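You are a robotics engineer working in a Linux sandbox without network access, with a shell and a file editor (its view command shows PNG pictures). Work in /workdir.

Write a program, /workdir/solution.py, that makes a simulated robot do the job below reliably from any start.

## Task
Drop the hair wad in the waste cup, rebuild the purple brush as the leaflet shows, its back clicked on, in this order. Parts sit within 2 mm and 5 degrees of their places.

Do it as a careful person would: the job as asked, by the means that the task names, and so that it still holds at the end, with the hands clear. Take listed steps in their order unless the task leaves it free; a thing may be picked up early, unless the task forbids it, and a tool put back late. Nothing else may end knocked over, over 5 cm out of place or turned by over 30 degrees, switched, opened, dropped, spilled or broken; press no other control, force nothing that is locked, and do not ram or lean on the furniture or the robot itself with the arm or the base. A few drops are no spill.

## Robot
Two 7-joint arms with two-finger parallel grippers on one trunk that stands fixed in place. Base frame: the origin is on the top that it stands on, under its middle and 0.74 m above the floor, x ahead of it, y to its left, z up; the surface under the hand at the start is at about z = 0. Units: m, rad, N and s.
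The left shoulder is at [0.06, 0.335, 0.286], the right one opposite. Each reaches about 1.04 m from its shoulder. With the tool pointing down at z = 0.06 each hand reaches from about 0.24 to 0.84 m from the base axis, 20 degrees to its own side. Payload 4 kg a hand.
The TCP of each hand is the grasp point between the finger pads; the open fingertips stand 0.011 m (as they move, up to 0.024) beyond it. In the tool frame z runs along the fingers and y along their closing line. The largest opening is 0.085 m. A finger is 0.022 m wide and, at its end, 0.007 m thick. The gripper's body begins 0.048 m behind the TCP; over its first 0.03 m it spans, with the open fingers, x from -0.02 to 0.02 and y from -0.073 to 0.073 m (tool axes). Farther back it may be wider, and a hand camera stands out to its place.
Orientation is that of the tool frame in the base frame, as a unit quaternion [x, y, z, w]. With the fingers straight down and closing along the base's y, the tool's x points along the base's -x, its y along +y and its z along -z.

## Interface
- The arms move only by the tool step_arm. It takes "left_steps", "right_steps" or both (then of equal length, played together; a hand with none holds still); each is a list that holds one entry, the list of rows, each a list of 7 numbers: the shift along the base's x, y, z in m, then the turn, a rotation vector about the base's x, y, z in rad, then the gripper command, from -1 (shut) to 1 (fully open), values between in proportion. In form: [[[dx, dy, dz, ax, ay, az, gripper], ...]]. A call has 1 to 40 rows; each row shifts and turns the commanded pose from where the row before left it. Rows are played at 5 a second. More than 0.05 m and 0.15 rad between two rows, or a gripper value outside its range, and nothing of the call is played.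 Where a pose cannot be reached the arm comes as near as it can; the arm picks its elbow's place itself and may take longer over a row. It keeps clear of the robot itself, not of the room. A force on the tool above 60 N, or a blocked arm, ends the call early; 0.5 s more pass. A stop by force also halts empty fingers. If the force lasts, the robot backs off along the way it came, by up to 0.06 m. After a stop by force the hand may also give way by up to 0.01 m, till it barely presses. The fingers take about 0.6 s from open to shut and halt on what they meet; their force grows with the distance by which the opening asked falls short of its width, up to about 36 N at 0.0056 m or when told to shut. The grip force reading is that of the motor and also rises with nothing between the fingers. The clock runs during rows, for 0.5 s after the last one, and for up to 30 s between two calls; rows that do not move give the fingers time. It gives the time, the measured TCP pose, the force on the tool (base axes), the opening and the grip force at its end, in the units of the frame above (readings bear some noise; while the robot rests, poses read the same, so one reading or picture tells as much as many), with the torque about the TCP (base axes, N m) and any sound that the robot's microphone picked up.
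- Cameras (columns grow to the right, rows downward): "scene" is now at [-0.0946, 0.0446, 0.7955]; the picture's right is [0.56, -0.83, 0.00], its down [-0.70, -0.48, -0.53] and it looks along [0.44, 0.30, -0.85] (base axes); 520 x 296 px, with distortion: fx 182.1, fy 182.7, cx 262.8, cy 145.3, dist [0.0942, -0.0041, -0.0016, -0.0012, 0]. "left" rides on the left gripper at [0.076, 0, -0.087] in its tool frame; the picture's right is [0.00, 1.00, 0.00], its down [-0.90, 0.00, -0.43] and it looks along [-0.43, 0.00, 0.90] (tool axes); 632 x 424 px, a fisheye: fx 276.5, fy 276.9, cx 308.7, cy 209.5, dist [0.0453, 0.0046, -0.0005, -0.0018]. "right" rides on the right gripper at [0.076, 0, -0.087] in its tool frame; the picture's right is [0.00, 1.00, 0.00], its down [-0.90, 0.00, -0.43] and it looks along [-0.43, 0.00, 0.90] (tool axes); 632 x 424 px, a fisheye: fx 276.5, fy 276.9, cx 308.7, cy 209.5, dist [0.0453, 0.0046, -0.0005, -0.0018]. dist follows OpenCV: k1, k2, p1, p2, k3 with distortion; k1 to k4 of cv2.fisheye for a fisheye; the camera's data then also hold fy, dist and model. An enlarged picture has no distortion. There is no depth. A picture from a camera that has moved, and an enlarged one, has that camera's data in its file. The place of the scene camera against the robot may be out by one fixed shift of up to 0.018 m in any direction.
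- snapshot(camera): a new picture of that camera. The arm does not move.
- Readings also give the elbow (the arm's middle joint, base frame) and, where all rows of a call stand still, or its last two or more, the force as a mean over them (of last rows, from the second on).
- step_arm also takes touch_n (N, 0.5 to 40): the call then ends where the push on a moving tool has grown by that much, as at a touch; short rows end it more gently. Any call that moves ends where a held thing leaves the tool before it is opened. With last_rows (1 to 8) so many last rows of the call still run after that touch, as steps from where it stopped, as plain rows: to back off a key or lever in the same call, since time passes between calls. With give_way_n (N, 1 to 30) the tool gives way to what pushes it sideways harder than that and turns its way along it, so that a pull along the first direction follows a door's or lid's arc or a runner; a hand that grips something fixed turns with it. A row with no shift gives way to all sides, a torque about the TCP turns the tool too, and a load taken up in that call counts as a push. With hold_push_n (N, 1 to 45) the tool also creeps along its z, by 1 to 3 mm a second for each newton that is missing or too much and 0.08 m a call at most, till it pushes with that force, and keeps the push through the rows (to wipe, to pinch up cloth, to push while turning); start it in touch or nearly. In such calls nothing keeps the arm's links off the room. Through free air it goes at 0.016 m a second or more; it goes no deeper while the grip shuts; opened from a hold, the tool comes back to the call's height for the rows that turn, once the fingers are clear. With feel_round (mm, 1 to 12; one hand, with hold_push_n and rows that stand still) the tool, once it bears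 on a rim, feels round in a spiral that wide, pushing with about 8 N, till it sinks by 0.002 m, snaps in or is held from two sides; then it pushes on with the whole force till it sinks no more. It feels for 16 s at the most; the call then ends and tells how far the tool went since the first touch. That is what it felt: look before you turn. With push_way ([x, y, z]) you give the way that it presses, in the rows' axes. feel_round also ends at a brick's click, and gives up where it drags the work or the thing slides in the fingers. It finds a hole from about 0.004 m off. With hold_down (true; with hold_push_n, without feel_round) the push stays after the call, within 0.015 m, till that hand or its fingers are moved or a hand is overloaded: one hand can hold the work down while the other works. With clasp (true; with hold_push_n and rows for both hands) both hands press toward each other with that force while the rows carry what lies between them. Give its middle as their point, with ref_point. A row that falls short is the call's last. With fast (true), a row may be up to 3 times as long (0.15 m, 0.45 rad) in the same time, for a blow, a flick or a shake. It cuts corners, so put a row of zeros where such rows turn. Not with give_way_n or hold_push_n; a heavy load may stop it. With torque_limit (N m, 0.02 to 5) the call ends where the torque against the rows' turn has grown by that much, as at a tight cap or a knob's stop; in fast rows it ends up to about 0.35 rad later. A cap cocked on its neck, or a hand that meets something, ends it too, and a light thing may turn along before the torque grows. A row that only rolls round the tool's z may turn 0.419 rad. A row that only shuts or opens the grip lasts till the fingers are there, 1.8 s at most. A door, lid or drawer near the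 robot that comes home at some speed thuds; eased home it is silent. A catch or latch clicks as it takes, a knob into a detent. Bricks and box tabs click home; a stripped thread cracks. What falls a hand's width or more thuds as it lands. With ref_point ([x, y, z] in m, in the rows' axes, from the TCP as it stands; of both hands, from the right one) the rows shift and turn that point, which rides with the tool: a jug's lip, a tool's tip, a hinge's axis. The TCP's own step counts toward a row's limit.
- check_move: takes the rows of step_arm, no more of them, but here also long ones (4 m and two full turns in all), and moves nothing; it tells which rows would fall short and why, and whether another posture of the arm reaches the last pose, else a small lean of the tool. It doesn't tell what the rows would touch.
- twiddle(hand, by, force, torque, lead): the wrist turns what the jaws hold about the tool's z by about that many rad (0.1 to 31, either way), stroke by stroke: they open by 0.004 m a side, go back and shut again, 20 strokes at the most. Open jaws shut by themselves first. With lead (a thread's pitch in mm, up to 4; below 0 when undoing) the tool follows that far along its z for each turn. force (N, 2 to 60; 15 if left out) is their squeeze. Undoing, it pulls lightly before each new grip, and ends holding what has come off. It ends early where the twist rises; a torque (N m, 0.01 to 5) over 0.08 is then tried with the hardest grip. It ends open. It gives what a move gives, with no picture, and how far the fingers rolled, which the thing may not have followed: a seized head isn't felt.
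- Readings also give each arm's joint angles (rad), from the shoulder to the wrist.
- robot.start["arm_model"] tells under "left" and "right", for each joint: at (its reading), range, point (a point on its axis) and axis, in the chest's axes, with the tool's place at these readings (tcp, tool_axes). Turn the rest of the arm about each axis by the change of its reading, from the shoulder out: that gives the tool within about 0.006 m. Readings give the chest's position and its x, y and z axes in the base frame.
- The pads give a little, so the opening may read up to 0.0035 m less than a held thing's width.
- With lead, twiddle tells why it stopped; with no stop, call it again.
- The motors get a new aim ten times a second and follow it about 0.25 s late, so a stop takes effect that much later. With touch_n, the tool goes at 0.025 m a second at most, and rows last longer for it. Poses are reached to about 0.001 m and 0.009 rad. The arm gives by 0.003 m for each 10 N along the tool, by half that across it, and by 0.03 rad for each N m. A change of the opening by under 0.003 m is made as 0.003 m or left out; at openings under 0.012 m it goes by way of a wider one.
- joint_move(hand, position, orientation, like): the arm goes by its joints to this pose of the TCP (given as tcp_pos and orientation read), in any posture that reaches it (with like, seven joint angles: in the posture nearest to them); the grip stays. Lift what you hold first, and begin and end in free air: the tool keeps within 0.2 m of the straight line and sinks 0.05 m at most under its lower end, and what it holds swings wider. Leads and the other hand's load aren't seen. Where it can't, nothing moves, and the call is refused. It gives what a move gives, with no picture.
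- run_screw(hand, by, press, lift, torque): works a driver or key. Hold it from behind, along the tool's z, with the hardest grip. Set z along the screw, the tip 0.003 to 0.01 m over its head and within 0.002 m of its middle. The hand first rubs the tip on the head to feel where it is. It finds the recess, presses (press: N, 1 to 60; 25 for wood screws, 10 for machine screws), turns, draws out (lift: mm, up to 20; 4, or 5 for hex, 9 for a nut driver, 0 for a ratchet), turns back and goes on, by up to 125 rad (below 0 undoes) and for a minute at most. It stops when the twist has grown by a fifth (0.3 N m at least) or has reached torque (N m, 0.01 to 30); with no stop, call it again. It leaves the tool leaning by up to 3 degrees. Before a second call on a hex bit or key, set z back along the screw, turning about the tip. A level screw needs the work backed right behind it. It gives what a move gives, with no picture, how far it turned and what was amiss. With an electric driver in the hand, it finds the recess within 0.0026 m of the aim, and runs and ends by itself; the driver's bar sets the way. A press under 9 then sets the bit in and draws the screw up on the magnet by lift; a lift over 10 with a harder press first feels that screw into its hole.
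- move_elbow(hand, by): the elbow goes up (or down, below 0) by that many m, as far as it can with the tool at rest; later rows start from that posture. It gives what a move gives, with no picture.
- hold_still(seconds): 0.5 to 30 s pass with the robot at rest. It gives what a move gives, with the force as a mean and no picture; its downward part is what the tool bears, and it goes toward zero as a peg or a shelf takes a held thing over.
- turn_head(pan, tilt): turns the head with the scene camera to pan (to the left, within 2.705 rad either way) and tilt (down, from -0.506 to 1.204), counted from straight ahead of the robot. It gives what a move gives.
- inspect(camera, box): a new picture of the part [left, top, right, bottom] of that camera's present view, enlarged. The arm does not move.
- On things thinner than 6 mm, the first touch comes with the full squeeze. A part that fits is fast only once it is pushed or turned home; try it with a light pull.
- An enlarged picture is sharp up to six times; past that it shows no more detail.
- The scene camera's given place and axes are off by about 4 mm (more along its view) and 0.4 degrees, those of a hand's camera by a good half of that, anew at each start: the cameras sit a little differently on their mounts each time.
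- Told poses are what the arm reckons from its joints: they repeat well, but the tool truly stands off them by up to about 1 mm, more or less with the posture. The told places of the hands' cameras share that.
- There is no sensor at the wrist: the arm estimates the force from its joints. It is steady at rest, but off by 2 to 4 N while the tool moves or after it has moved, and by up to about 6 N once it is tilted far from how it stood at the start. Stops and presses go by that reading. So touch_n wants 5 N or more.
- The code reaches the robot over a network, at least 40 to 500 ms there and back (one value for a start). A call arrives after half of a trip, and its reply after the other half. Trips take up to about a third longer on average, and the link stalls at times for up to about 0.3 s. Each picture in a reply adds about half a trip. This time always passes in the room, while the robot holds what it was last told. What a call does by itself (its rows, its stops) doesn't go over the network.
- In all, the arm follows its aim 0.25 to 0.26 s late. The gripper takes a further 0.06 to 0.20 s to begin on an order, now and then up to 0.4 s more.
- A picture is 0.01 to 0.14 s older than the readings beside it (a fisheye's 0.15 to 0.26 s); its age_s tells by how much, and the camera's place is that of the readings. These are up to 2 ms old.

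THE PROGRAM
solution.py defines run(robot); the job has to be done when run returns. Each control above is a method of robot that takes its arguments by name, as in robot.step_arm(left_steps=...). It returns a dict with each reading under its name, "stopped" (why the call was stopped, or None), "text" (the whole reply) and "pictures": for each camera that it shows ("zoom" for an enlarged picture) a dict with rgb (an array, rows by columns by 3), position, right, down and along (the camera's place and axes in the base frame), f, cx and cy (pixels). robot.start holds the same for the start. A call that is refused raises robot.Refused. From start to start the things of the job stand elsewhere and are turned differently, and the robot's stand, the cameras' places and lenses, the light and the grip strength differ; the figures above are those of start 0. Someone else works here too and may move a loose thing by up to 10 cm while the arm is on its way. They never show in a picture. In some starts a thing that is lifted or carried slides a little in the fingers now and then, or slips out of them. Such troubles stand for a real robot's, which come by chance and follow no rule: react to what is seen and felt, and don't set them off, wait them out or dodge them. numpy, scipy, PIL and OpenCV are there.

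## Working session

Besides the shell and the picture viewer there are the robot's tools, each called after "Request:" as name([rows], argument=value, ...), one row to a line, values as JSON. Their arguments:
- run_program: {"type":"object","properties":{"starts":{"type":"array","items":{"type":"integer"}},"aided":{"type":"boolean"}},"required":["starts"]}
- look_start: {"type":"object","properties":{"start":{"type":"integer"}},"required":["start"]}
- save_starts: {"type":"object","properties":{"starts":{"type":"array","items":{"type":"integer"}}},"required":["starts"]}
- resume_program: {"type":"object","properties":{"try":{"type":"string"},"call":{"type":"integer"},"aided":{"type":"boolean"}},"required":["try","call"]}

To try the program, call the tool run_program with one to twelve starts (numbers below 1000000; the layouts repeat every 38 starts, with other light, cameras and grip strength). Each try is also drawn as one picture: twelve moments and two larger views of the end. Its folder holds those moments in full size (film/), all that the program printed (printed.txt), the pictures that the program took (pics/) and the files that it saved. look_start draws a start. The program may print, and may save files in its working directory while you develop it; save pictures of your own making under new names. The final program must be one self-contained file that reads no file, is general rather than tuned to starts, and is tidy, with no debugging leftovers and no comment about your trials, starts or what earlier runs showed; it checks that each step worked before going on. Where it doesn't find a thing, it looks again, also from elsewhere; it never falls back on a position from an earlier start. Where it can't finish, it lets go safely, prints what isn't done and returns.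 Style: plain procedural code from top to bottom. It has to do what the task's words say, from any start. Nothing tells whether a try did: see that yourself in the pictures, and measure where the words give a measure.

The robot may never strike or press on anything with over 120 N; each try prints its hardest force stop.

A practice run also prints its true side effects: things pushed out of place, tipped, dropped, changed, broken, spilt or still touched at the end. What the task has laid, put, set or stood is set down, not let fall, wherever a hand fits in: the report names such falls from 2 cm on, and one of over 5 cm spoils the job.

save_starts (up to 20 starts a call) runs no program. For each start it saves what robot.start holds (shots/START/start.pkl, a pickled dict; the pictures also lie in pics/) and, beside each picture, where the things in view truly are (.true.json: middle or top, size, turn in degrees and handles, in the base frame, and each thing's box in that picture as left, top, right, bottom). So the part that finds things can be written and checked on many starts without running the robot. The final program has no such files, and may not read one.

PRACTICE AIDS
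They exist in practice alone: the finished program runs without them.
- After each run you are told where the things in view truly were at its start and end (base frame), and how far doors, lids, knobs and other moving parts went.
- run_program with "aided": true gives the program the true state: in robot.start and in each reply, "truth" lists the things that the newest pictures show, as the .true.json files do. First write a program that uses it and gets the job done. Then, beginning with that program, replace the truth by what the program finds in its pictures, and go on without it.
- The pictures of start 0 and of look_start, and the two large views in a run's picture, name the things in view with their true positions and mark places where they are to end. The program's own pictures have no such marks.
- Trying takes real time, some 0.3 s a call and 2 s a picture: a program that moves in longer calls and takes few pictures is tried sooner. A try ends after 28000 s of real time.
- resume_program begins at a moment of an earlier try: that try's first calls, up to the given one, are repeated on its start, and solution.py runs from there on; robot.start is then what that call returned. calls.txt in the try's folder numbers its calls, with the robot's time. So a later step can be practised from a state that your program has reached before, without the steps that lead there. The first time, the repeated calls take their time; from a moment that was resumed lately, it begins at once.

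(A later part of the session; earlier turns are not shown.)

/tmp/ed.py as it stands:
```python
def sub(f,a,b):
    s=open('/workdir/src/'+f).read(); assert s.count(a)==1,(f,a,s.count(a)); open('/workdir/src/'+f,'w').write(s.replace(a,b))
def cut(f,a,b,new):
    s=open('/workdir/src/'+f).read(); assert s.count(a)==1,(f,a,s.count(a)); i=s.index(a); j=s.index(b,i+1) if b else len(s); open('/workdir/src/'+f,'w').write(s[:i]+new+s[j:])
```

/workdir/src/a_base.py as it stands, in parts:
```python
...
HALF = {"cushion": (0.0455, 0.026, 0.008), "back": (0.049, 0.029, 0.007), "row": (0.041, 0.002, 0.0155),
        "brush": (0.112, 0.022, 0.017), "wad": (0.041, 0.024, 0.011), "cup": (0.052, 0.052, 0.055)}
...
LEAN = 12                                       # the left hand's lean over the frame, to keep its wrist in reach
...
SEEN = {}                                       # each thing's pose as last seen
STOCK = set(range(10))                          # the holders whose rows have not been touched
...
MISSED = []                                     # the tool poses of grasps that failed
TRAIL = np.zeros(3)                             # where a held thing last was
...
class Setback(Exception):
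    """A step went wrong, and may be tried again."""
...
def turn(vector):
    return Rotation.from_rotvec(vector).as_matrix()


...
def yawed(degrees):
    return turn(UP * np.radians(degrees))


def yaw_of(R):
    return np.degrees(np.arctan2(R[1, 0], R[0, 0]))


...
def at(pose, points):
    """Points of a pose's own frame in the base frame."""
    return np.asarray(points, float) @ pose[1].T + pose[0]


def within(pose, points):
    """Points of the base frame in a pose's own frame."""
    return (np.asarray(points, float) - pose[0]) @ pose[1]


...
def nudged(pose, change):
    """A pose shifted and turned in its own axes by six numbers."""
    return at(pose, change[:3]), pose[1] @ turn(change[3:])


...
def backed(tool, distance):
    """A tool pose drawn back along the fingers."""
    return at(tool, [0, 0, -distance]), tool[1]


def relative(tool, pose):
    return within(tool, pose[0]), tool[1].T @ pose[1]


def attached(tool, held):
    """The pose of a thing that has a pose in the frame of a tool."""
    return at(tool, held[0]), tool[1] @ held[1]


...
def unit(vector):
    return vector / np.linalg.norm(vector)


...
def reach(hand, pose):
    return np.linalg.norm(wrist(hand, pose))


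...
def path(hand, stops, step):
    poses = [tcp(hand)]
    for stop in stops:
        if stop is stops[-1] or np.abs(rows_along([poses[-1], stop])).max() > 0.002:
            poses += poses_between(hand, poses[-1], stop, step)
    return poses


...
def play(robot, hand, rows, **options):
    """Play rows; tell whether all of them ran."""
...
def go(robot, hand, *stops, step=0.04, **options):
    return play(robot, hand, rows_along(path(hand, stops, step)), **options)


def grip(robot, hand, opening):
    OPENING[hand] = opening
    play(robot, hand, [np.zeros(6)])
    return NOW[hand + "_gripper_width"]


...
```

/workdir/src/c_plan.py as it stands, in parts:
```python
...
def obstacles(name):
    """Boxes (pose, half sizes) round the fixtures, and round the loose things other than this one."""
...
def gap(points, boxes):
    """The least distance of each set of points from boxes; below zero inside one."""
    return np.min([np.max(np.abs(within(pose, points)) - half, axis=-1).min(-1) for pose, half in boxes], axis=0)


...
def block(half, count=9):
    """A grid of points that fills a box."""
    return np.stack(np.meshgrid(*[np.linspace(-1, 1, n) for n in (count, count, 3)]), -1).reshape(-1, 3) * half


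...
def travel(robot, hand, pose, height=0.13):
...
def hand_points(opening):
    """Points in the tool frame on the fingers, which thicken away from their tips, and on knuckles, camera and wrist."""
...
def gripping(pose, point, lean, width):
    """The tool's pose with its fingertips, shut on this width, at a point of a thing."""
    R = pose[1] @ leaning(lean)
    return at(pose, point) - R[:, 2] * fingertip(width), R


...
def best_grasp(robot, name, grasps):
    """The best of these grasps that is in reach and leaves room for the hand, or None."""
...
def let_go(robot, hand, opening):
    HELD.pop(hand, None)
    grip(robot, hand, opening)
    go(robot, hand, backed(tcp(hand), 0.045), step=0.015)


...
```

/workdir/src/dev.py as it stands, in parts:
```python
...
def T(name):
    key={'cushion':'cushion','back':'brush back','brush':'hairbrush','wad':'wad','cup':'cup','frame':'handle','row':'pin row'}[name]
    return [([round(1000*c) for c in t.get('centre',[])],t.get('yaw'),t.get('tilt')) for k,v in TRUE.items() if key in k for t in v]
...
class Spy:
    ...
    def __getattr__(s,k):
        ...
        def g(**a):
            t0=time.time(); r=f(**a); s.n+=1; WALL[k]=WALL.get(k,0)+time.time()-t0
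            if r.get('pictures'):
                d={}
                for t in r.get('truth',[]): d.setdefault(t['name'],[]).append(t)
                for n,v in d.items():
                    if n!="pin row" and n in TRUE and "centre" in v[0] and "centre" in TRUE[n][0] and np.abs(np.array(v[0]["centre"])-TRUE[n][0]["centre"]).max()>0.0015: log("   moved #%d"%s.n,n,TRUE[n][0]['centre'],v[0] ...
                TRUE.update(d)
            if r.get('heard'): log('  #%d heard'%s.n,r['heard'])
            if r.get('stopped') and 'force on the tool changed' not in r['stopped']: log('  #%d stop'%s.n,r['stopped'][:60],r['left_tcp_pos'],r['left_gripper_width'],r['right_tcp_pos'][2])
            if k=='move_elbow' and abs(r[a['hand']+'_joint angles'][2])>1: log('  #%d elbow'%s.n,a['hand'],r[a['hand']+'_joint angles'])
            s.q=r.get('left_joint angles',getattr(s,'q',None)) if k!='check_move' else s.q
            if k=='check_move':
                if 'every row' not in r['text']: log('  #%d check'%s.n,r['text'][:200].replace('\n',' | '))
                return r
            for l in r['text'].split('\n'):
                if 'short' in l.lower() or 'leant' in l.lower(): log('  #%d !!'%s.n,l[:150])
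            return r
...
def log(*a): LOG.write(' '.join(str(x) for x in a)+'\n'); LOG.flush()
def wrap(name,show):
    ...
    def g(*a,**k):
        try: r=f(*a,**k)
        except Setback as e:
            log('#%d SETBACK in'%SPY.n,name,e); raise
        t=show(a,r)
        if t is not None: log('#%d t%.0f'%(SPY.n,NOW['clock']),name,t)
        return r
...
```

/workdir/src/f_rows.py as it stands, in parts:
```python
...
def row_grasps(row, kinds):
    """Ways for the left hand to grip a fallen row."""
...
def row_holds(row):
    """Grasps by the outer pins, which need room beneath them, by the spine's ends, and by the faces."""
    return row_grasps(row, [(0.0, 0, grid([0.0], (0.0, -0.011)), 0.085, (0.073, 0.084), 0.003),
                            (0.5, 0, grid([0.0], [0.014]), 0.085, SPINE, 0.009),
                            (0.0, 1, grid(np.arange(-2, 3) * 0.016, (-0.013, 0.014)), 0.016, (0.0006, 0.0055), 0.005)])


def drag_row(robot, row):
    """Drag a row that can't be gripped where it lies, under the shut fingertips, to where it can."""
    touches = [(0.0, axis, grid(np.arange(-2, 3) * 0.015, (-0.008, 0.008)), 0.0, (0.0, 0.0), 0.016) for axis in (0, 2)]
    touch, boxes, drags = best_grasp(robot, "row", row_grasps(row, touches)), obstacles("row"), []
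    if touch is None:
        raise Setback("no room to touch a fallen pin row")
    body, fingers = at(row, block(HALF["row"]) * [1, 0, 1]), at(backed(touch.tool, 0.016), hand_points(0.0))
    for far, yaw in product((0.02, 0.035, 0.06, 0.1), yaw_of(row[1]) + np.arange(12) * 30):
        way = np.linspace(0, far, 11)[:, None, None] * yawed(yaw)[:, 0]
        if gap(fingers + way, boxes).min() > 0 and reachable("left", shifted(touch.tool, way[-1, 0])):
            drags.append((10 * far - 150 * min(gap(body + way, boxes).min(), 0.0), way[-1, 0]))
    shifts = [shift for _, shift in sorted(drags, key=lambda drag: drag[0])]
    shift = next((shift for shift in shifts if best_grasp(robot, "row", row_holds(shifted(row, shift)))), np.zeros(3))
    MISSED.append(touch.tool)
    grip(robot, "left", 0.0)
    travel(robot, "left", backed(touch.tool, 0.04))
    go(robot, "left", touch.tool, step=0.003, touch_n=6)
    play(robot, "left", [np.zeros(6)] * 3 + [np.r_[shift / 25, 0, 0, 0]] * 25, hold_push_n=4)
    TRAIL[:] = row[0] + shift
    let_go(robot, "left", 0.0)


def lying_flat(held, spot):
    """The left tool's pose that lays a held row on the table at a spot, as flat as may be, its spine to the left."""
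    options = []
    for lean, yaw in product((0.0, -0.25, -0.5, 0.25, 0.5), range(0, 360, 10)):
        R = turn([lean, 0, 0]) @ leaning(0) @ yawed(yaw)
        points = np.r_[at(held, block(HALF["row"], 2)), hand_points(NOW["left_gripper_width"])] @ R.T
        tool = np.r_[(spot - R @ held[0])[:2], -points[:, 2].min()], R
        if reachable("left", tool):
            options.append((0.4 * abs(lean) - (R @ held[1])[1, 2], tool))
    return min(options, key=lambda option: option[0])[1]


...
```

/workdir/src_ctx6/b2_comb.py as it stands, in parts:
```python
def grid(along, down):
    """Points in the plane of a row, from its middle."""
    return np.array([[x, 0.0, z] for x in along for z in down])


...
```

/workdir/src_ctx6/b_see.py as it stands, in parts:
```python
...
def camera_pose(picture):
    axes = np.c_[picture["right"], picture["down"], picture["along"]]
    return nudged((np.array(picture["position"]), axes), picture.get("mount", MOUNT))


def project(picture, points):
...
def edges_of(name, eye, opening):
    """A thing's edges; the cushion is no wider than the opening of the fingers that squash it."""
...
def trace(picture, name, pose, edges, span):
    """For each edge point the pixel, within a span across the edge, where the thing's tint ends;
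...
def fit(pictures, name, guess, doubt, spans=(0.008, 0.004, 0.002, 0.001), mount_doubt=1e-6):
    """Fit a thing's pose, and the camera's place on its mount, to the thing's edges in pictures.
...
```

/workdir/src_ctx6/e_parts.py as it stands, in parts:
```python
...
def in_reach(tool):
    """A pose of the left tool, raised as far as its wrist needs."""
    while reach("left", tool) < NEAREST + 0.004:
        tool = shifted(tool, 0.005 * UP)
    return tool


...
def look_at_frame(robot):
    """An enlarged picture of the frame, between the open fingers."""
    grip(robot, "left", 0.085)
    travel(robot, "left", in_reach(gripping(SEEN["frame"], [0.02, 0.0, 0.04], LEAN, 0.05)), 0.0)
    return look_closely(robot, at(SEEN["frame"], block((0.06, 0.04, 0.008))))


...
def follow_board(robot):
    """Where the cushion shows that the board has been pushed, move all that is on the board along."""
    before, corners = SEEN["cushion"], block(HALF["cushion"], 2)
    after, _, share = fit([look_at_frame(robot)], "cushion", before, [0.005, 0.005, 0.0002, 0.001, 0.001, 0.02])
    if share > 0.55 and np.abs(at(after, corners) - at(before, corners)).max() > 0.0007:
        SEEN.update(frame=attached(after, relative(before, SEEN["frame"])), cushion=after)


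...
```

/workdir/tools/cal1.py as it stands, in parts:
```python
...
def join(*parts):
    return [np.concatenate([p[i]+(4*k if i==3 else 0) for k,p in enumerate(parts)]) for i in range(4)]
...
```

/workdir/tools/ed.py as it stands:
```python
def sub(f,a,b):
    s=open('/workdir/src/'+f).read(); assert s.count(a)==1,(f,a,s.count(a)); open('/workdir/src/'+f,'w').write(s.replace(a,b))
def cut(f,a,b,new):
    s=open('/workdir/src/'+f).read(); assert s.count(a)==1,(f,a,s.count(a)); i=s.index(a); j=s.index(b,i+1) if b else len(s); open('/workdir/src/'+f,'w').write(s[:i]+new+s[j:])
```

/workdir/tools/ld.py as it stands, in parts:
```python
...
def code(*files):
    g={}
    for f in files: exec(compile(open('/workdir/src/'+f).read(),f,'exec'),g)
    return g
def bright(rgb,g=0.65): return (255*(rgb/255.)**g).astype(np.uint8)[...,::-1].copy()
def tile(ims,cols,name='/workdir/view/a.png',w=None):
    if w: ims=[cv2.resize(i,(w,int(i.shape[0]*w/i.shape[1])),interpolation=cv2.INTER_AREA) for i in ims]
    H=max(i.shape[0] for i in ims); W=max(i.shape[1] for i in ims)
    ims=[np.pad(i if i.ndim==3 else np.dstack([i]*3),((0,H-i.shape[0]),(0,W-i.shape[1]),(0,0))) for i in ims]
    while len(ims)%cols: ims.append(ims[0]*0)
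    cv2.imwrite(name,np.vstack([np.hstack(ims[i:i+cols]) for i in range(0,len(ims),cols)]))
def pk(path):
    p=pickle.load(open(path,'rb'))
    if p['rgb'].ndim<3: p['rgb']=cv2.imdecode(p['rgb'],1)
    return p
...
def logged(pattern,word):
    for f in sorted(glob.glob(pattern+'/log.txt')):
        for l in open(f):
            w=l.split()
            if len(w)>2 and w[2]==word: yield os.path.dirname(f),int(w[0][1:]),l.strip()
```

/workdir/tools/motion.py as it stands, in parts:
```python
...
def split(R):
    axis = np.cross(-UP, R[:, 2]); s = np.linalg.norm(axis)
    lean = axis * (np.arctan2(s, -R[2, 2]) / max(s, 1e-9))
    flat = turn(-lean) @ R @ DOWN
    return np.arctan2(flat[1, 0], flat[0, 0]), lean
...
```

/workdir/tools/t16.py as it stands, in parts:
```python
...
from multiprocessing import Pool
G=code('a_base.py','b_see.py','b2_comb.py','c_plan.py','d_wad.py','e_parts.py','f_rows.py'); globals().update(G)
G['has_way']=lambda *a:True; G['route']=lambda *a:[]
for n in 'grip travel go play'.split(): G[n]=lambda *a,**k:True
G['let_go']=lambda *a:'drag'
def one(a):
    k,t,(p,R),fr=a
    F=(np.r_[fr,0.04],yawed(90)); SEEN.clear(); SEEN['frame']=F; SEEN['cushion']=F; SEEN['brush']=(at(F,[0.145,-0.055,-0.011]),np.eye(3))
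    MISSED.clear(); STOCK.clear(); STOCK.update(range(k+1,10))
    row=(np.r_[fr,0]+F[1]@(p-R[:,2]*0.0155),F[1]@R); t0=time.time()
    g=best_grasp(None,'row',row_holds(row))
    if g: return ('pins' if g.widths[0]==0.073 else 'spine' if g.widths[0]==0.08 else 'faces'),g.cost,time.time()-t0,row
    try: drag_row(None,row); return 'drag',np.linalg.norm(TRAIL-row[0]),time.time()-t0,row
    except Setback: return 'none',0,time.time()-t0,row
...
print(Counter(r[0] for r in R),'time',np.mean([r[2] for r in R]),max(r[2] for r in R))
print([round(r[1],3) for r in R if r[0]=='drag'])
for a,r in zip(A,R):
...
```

View /workdir/view/a.png

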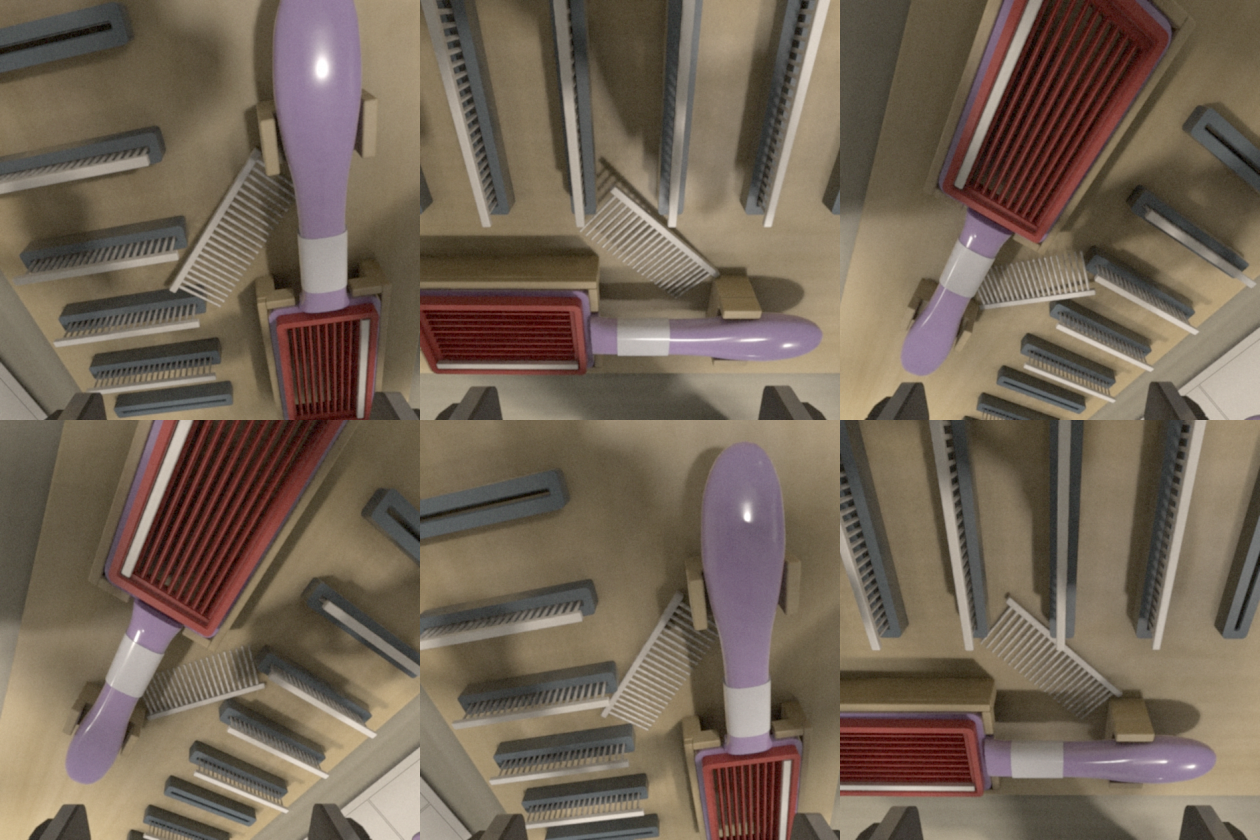

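```bash
cd /workdir; python3 - <<'E'
import sys; sys.path.insert(0,'tools')
from ed import *
cut('f_rows.py','def drag_row','def lying_flat','''def rate_drag(row, touch, change, boxes):
    """What speaks against dragging a row by a shift and a turn about the touching tool: what row and
    fingers meet on the way, and how little room and reach there is at the end to grip the spine."""
    way = [(touch[0] + t * change[:3], turn(t * change[3:]) @ touch[1]) for t in np.linspace(0, 1, 7)]
    rows = [attached(tool, relative(touch, row)) for tool in way]
    rubbing = gap(np.array([at(pose, block(HALF["row"], 15) * [1, 0, 1]) for pose in rows]), boxes)
    blocked = gap(np.array([at(backed(tool, 0.014), hand_points(0.0)) for tool in way]), boxes).min() < 0
    spine = at(rows[-1], [0.0, 0.0, 0.014]), yawed(yaw_of(rows[-1][1]) + 90)
    tools = [gripping(spine, [x, 0.0, 0.008], 0, 0.085) for x in (-0.007, 0.0, 0.007)]
    room = gap(np.array([at(tool, hand_points(0.085)) for tool in tools]), boxes).max()
    return (10 * blocked + 10 * np.linalg.norm(change[:3]) + abs(change[5]) - 600 * np.minimum(rubbing, 0).mean()
            + 300 * max(0.0, 0.006 - room) + 50 * max(0.0, 0.21 - reach("left", tools[1])))


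def drag_row(robot, row):
    """Drag a row that can't be gripped where it lies, under the shut fingertips, to where it can."""
    touches = [(0.0, axis, grid(np.arange(-2, 3) * 0.015, (-0.008, 0.008)), 0.0, (0.0, 0.0), 0.016) for axis in (0, 2)]
    touch, boxes = best_grasp(robot, "row", row_grasps(row, touches)), obstacles("row")
    if touch is None:
        raise Setback("no room to touch a fallen pin row")
    changes = [np.r_[far * yawed(yaw_of(row[1]) + way)[:, 0], 0, 0, spin] for far, way, spin in product(
        (0.018, 0.03, 0.05, 0.09), range(0, 360, 30), (0.0, -0.3, 0.3, -0.7, 0.7))]
    change = min(changes, key=lambda change: rate_drag(row, touch.tool, change, boxes))
    MISSED.append(touch.tool)
    grip(robot, "left", 0.0)
    travel(robot, "left", backed(touch.tool, 0.04))
    go(robot, "left", touch.tool, step=0.003, touch_n=6)
    play(robot, "left", [np.zeros(6)] * 3 + [change / 20] * 20, hold_push_n=3)
    TRAIL[:] = row[0] + change[:3]
    let_go(robot, "left", 0.0)
    follow_board(robot)


''')
sub('f_rows.py','grid([0.0], (0.0, -0.011)), 0.085','grid([0.0], (0.009, 0.0, -0.011)), 0.085')
sub('e_parts.py','''"cushion", before, [0.005, 0.005, 0.0002, 0.001, 0.001, 0.02])''','''"cushion", before, [0.01, 0.01, 0.0002, 0.001, 0.001, 0.03],
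                          (0.02, 0.012, 0.008, 0.004, 0.002, 0.001))''')
sub('e_parts.py','''travel(robot, "left", in_reach(gripping(SEEN["frame"], [0.02, 0.0, 0.04], LEAN, 0.05)), 0.0)''','''travel(robot, "left", in_reach(gripping(SEEN["frame"], [0.02, 0.0, 0.04], LEAN, 0.05)), 0.09)''')
sub('dev.py','''            s.q=r.get(''','''            if k=='step_arm': s.h=(getattr(s,'h',[])+[(s.n,r['left_tcp_pos'][2],r['left_gripper_width'],r['right_tcp_pos'][2],r['right_gripper_width'],bool(r['stopped']))])[-5:]
            s.q=r.get(''')
sub('dev.py',"""log('#%d SETBACK in'%SPY.n,name,e); raise""","""log('#%d SETBACK in'%SPY.n,name,e,SPY.h[:3] if name=='close_on' else ''); raise""")
E
sed -i "s/^for n in 'grip travel go play'.split()/for n in 'grip travel go follow_board'.split()/; s/^G\['let_go'\].*/G['let_go']=lambda *a:'drag'; CH=[0]\ndef _p(r,h,rows,**k): CH[0]=rows[-1]*20\nG['play']=_p/" tools/t16.py
python3 - <<'E'
s=open('/workdir/tools/t16.py').read()
s=s.replace("try: drag_row(None,row); return 'drag',np.linalg.norm(TRAIL-row[0]),time.time()-t0,row","""try:
        drag_row(None,row); T=MISSED[-1]; c=CH[0]; end=attached((T[0]+c[:3],turn(c[3:])@T[1]),relative(T,row)); MISSED.clear()
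        return 'drag' if best_grasp(None,'row',row_holds(end)) else 'none',(np.round(c[[0,1,5]],2),round(rate_drag(row,T,c,obstacles('row')),1)),time.time()-t0,row""")
s=s[:s.index("print([round")]+"print(' '.join('%s%.1f'%r[1] for r in R if r[0]=='drag'))\nprint('NONE',' '.join('%s%.1f'%r[1] for r in R if r[0]=='none'))\npickle.dump((A,R),open('/workdir/view/t16.pkl','wb'))\n"
open('/workdir/tools/t16.py','w').write(s)
E
OMP_NUM_THREADS=1 OPENBLAS_NUM_THREADS=1 timeout 570 python3 tools/t16.py
```

```text
Counter({'spine': 92, 'pins': 41, 'drag': 34, 'faces': 27, 'none': 6}) time 3.7680086624622344 25.43691897392273
[ 0.02 -0.   -0.3 ]0.5 [ 0.02 -0.    0.  ]1.8 [0.   0.02 0.  ]0.2 [0.04 0.03 0.  ]0.7 [0.03 0.01 0.  ]0.6 [0.02 0.   0.  ]0.4 [0.01 0.01 0.  ]0.2 [0.02 0.   0.  ]0.3 [0.02 0.   0.  ]0.2 [ 0.01 -0.02  0.3 ]0.8 [ 0.02 -0.01  0.3 ]1.0 [-0.01  0.02  0.  ]0.2 [ 0.01 -0.03  0.  ]1.5 [0.02 0.01 0.  ]0.3 [0.02 0.01 0.3 ]0.7 [0.03 0.02 0.  ]0.7 [0.02 0.   0.  ]0.2 [0.01 0.01 0.3 ]0.6 [ 0.01 -0.03  0.3 ]2.2 [0.02 0.   0.  ]0.2 [0.02 0.   0.  ]0.4 [0.01 0.01 0.  ]0.4 [0.02 0.01 0.  ]0.2 [0.02 0.   0.  ]0.2 [ 0.01 -0.01  0.  ]0.2 [ 0.01 -0.03  0.3 ]0.7 [0.02 0.04 0.3 ]1.7 [ 0.02  0.01 -0.3 ]1.3 [0.03 0.01 0.  ]0.6 [0.02 0.   0.  ]0.2 [-0.01 -0.03  0.3 ]0.8 [ 0.04  0.03 -0.3 ]1.2 [0.02 0.   0.3 ]0.9 [-0.01 -0.01  0.3 ]0.5
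NONE [ 0.03 -0.02  0.  ]0.9 [0.02 0.02 0.  ]1.2 [0.02 0.02 0.3 ]2.0 [0.   0.02 0.  ]0.2 [-0.02 -0.01  0.3 ]0.7 [-0.01 -0.03  0.  ]0.3
```

```bash
cd /workdir; cat > tools/t19.py <<'E'
import sys,time; sys.path.insert(0,'/workdir/tools')
from ld import *
G=code('a_base.py','b_see.py','b2_comb.py','c_plan.py','d_wad.py','e_parts.py','f_rows.py'); globals().update(G)
G['has_way']=lambda *a:True; G['route']=lambda *a:[]
for n in 'grip travel go follow_board let_go'.split(): G[n]=lambda *a,**k:True
def _p(r,h,rows,**k): print('  drag',np.round(rows[-1]*20,3))
G['play']=_p
for d,n,c,x,z in [('032_start11',310,[344,390,17],[-.01,1,-.01],[-.97,-.01,.23]),('032_start11',289,[346,390,17],[.01,1,0],[-.95,.01,.31]),('032_start14',367,[293,458,16],[0,-1,.01],[-.97,0,.22]),('032_start7',204,[287,386,20],[-.68,-.71,-.16],[.71,-.7,.09])]:
    p=pk(f'runs/{d}/p{n:03d}.pkl'); SEEN.clear(); SEEN.update(p['seen']); STOCK.clear(); STOCK.update(range(1,10)); MISSED.clear()
    x=unit(np.array(x,float)); y=unit(np.cross(z,x)); row=np.array(c)/1000,np.c_[x,y,np.cross(x,y)]
    g=best_grasp(None,'row',row_holds(row)); print(d,g and (g.cost,g.widths,within(row,g.tool[0])))
    for i in range(3): drag_row(None,row)
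# follow_board capture range
rng=np.random.default_rng(0)
for d,n,l in list(logged('runs/024_start[14]*','follow_board'))[:1]+list(logged('runs/032_start[59]','follow_board'))[::2]+[(d,n,l) for d,n,l in logged('runs/024_start[14]*','slot_cover')][3:30:6]:
    f=f'{d}/p{n:03d}.pkl'
    if not os.path.exists(f): continue
    p=pk(f); C=p['seen']['cushion']; out=[]
    for k in range(8):
        a=k*np.pi/4; g=nudged(C,np.array([0.018*np.cos(a),0.018*np.sin(a),0,0,0,0.02]))
        r,_,s=fit([p],'cushion',g,[0.01,0.01,0.0002,0.001,0.001,0.03],(0.02,0.012,0.008,0.004,0.002,0.001)); out.append('%.1f/%.2f'%(1000*np.linalg.norm(r[0]-C[0]),s))
    print(d,n,*out)
E
python3 tools/t19.py
```

```text
032_start11 None
  drag [ 0.001 -0.09   0.     0.     0.     0.   ]
  drag [0.018 0.    0.    0.    0.    0.   ]
  drag [0.018 0.    0.    0.    0.    0.   ]
032_start11 (np.float64(3.2923165113058355), (0.073, 0.084), array([ 4.44088369e-18, -8.36147858e-03,  4.36510952e-03]))
  drag [-0.001 -0.09   0.     0.     0.     0.   ]
  drag [-0.001 -0.09   0.     0.     0.     0.   ]
  drag [-0.001 -0.09   0.     0.     0.     0.   ]
032_start14 None
  drag [ 0.009 -0.016  0.     0.     0.     0.   ]
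  drag [ 0.009 -0.016  0.     0.     0.     0.   ]
  drag [0.018 0.    0.    0.    0.    0.   ]
032_start7 None
  drag [0.012 0.013 0.    0.    0.    0.3  ]
  drag [0.012 0.013 0.    0.    0.    0.3  ]
  drag [-0.005  0.017  0.     0.     0.     0.7  ]
runs/032_start5 93 3.0/0.50 3.1/0.50 3.2/0.50 3.1/0.50 2.9/0.45 1.8/0.43 1.8/0.49 1.8/0.45
runs/032_start5 275 1.7/0.37 2.8/0.55 2.8/0.55 2.8/0.53 2.6/0.53 11.0/0.26 19.0/0.32 1.5/0.46
runs/032_start9 92 1.2/0.80 1.2/0.80 1.2/0.80 1.2/0.80 1.2/0.80 1.2/0.80 1.2/0.80 1.2/0.80
runs/032_start9 281 1.3/0.88 1.3/0.88 1.3/0.88 1.3/0.89 1.3/0.88 1.3/0.88 1.3/0.88 1.3/0.88
runs/024_start10 231 0.3/0.41 0.1/0.50 0.2/0.53 0.2/0.53 0.5/0.39 0.7/0.43 0.7/0.46 0.7/0.41
runs/024_start10 362 0.3/0.47 0.6/0.63 0.7/0.62 0.7/0.63 0.3/0.47 0.3/0.53 0.3/0.57 0.2/0.53
runs/024_start14 268 0.8/0.96 0.8/0.96 0.8/0.96 0.8/0.96 0.8/0.96 0.8/0.96 0.8/0.96 0.8/0.96
runs/024_start17 184 0.5/0.91 0.5/0.95 0.5/0.96 0.3/0.97 0.3/0.97 0.3/0.97 0.3/0.97 0.5/0.96
runs/024_start17 315 1.0/0.97 1.0/0.97 1.0/0.97 1.0/0.99 1.0/0.99 0.9/0.99 41.6/0.33 0.9/0.97
```

```bash
cd /workdir; grep "fit cushion" runs/032_start5/log.txt | tail -7 | cut -c1-170; grep "fit cushion" runs/032_start9/log.txt | tail -5 | cut -c1-170; python3 - <<'E'
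import sys; sys.path.insert(0,'tools')
from ld import *
globals().update(code('a_base.py','b_see.py'))
ims=[]
for f in ['032_start5/p093','032_start5/p275','032_start9/p092']:
    p=pk('runs/'+f+'.pkl'); C=p['seen']['cushion']; im=bright(p['rgb'])
    e=edges_of('cushion',within(C,camera_pose(p)[0]),0.085); found,n,ok=trace(p,'cushion',C,e,0.004)
    for q in project(p,at(C,e[0])): cv2.circle(im,tuple(np.int32(q)),2,(0,255,0),-1)
    for q in found[ok]: cv2.circle(im,tuple(np.int32(q)),2,(255,0,0),-1)
    ims.append(im)
tile(ims,3,w=560)
E
```

```text
#67 t123 fit cushion [158.1 470.1 81.1] y90.0 t0.6 share 0.96 guess [156.8 470.8 80.1] y90.1 t0.4 T[([158, 470, 80], 90.0, 1)]
#78 t135 fit cushion [246.1 470.2 40.4] y89.9 t0.3 share 0.91 guess [245.9 470.4 40.0] y89.9 t0.0 T[([245, 470, 40], 90.0, 0)]
#78 t135 fit cushion [246.1 470.1 40.0] y89.9 t0.0 share 0.88 guess [245.9 470.4 40.0] y89.9 t0.0 T[([245, 470, 40], 90.0, 0)]
#93 t157 fit cushion [246.0 470.2 40.1] y89.9 t0.0 share 0.88 guess [246.1 470.1 40.0] y89.9 t0.0 T[([245, 470, 40], 90.0, 0)]
#185 t319 fit cushion [246.6 470.1 40.1] y89.7 t0.0 share 0.79 guess [246.1 470.1 40.0] y89.9 t0.0 T[([246, 470, 40], 90.0, 0)]
#275 t471 fit cushion [246.4 470.2 40.0] y89.6 t0.0 share 1.00 guess [246.1 470.1 40.0] y89.9 t0.0 T[([246, 470, 40], 90.0, 0)]
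#337 t593 fit cushion [245.9 469.8 40.1] y89.8 t0.0 share 0.89 guess [246.1 470.1 40.0] y89.9 t0.0 T[([245, 470, 40], 90.0, 0)]
#77 t151 fit cushion [245.1 469.7 40.4] y89.7 t0.4 share 0.91 guess [244.8 470.4 40.0] y89.8 t0.0 T[([246, 470, 40], 90.0, 0)]
#77 t151 fit cushion [245.1 469.6 40.1] y89.8 t0.0 share 0.95 guess [244.8 470.4 40.0] y89.8 t0.0 T[([246, 470, 40], 90.0, 0)]
#92 t172 fit cushion [245.0 469.7 40.1] y89.8 t0.0 share 0.80 guess [245.1 469.6 40.1] y89.8 t0.0 T[([246, 470, 40], 90.0, 0)]
#186 t331 fit cushion [245.2 469.5 40.1] y89.5 t0.0 share 0.83 guess [245.1 469.6 40.1] y89.8 t0.0 T[([246, 470, 40], 90.0, 0)]
#281 t490 fit cushion [245.2 469.6 40.1] y89.5 t0.0 share 0.88 guess [245.1 469.6 40.1] y89.8 t0.0 T[([246, 470, 40], 90.0, 0)]
```

View /workdir/view/a.png

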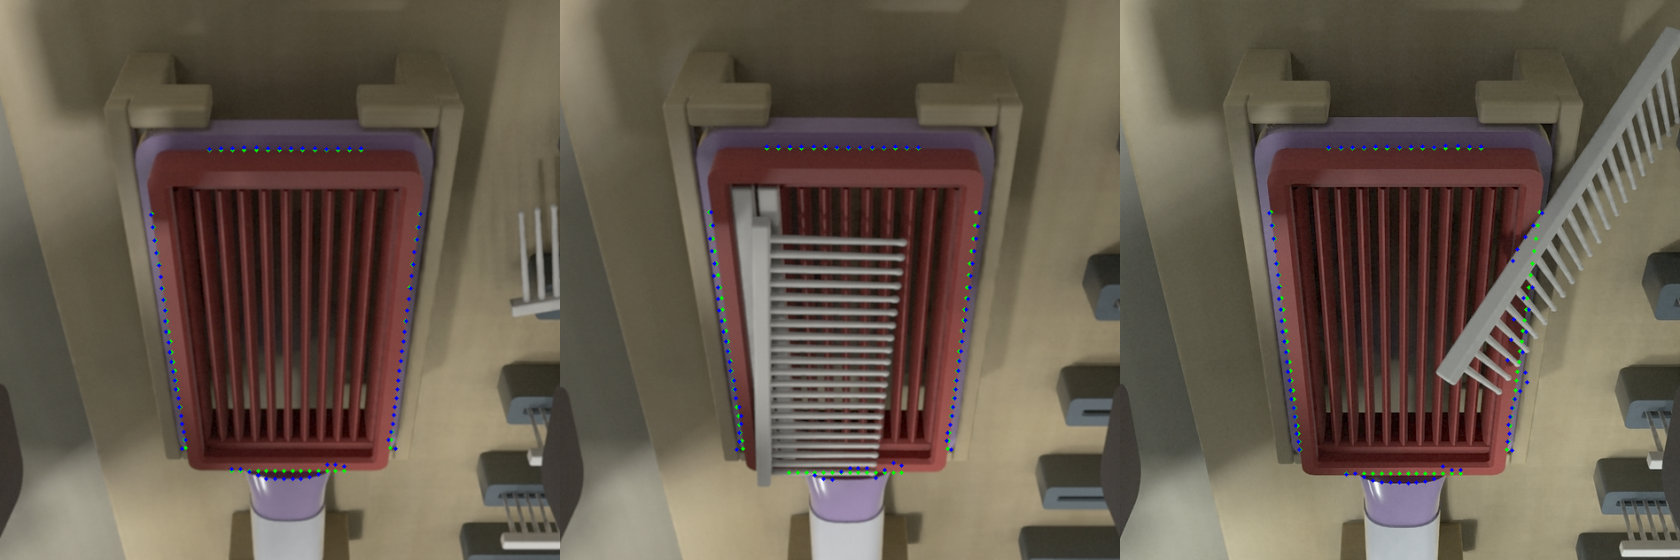

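```bash
cd /workdir; python3 - <<'E'
import sys; sys.path.insert(0,'tools')
from ed import *
sub('f_rows.py','0.085, (0.073, 0.084), 0.003),','0.085, (0.073, 0.084), 0.005),')
sub('f_rows.py','- 600 * np.minimum(rubbing, 0).mean()','- 1500 * np.minimum(rubbing, 0).mean()')
E
sed -i "s/p=pk(f); C=/p=pk(f); MOUNT[:]=p['mount']; C=/" tools/t19.py; python3 tools/t19.py
```

```text
032_start11 (np.float64(3.7412932074535905), (0.073, 0.084), array([ 6.50989254e-08, -7.95008918e-03,  3.69080934e-03]))
  drag [ 0.001 -0.09   0.     0.     0.     0.   ]
  drag [0.018 0.    0.    0.    0.    0.   ]
  drag [0.018 0.    0.    0.    0.    0.   ]
032_start11 (np.float64(2.2923165116132553), (0.073, 0.084), array([ 4.44088369e-18, -8.36147858e-03,  4.36510952e-03]))
  drag [-0.001 -0.09   0.     0.     0.     0.   ]
  drag [-0.001 -0.09   0.     0.     0.     0.   ]
  drag [-0.001 -0.09   0.     0.     0.     0.   ]
032_start14 (np.float64(3.6748518841653652), (0.073, 0.084), array([-6.51021794e-08,  7.89785290e-03,  3.61341084e-03]))
  drag [ 0.009 -0.016  0.     0.     0.     0.   ]
  drag [ 0.009 -0.016  0.     0.     0.     0.   ]
  drag [0.018 0.    0.    0.    0.    0.   ]
032_start7 None
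  drag [0.012 0.013 0.    0.    0.    0.3  ]
  drag [0.012 0.013 0.    0.    0.    0.3  ]
  drag [-0.005  0.017  0.     0.     0.     0.7  ]
runs/032_start5 93 0.2/0.88 0.2/0.88 0.2/0.88 0.1/0.88 0.1/0.88 0.1/0.88 0.2/0.88 0.2/0.88
runs/032_start5 275 0.4/1.00 0.3/1.00 0.3/1.00 0.3/1.00 0.3/1.00 0.3/1.00 17.5/0.39 0.4/1.00
runs/032_start9 92 0.2/0.82 0.2/0.82 0.2/0.82 0.2/0.82 0.2/0.82 0.2/0.82 0.2/0.82 0.2/0.83
runs/032_start9 281 0.1/0.88 0.1/0.88 0.1/0.88 0.1/0.88 0.1/0.88 0.1/0.88 0.1/0.88 0.1/0.88
runs/024_start10 231 1.0/0.96 1.0/0.96 1.0/0.96 1.0/0.96 1.0/0.96 1.0/0.96 1.0/0.96 1.0/0.96
runs/024_start10 362 0.5/0.87 0.5/0.87 0.5/0.87 0.5/0.87 0.5/0.87 0.5/0.87 0.5/0.87 0.5/0.87
runs/024_start14 268 0.7/0.97 0.7/0.97 0.7/0.97 0.7/0.97 0.7/0.97 0.7/0.97 0.7/0.97 0.7/0.97
runs/024_start17 184 0.8/0.95 0.8/0.95 0.8/0.95 0.8/0.95 16.2/0.51 0.8/0.95 0.8/0.93 0.8/0.95
runs/024_start17 315 0.3/0.95 0.3/0.95 0.3/0.95 0.3/0.95 0.3/0.95 0.3/0.95 0.3/0.95 0.3/0.95
```

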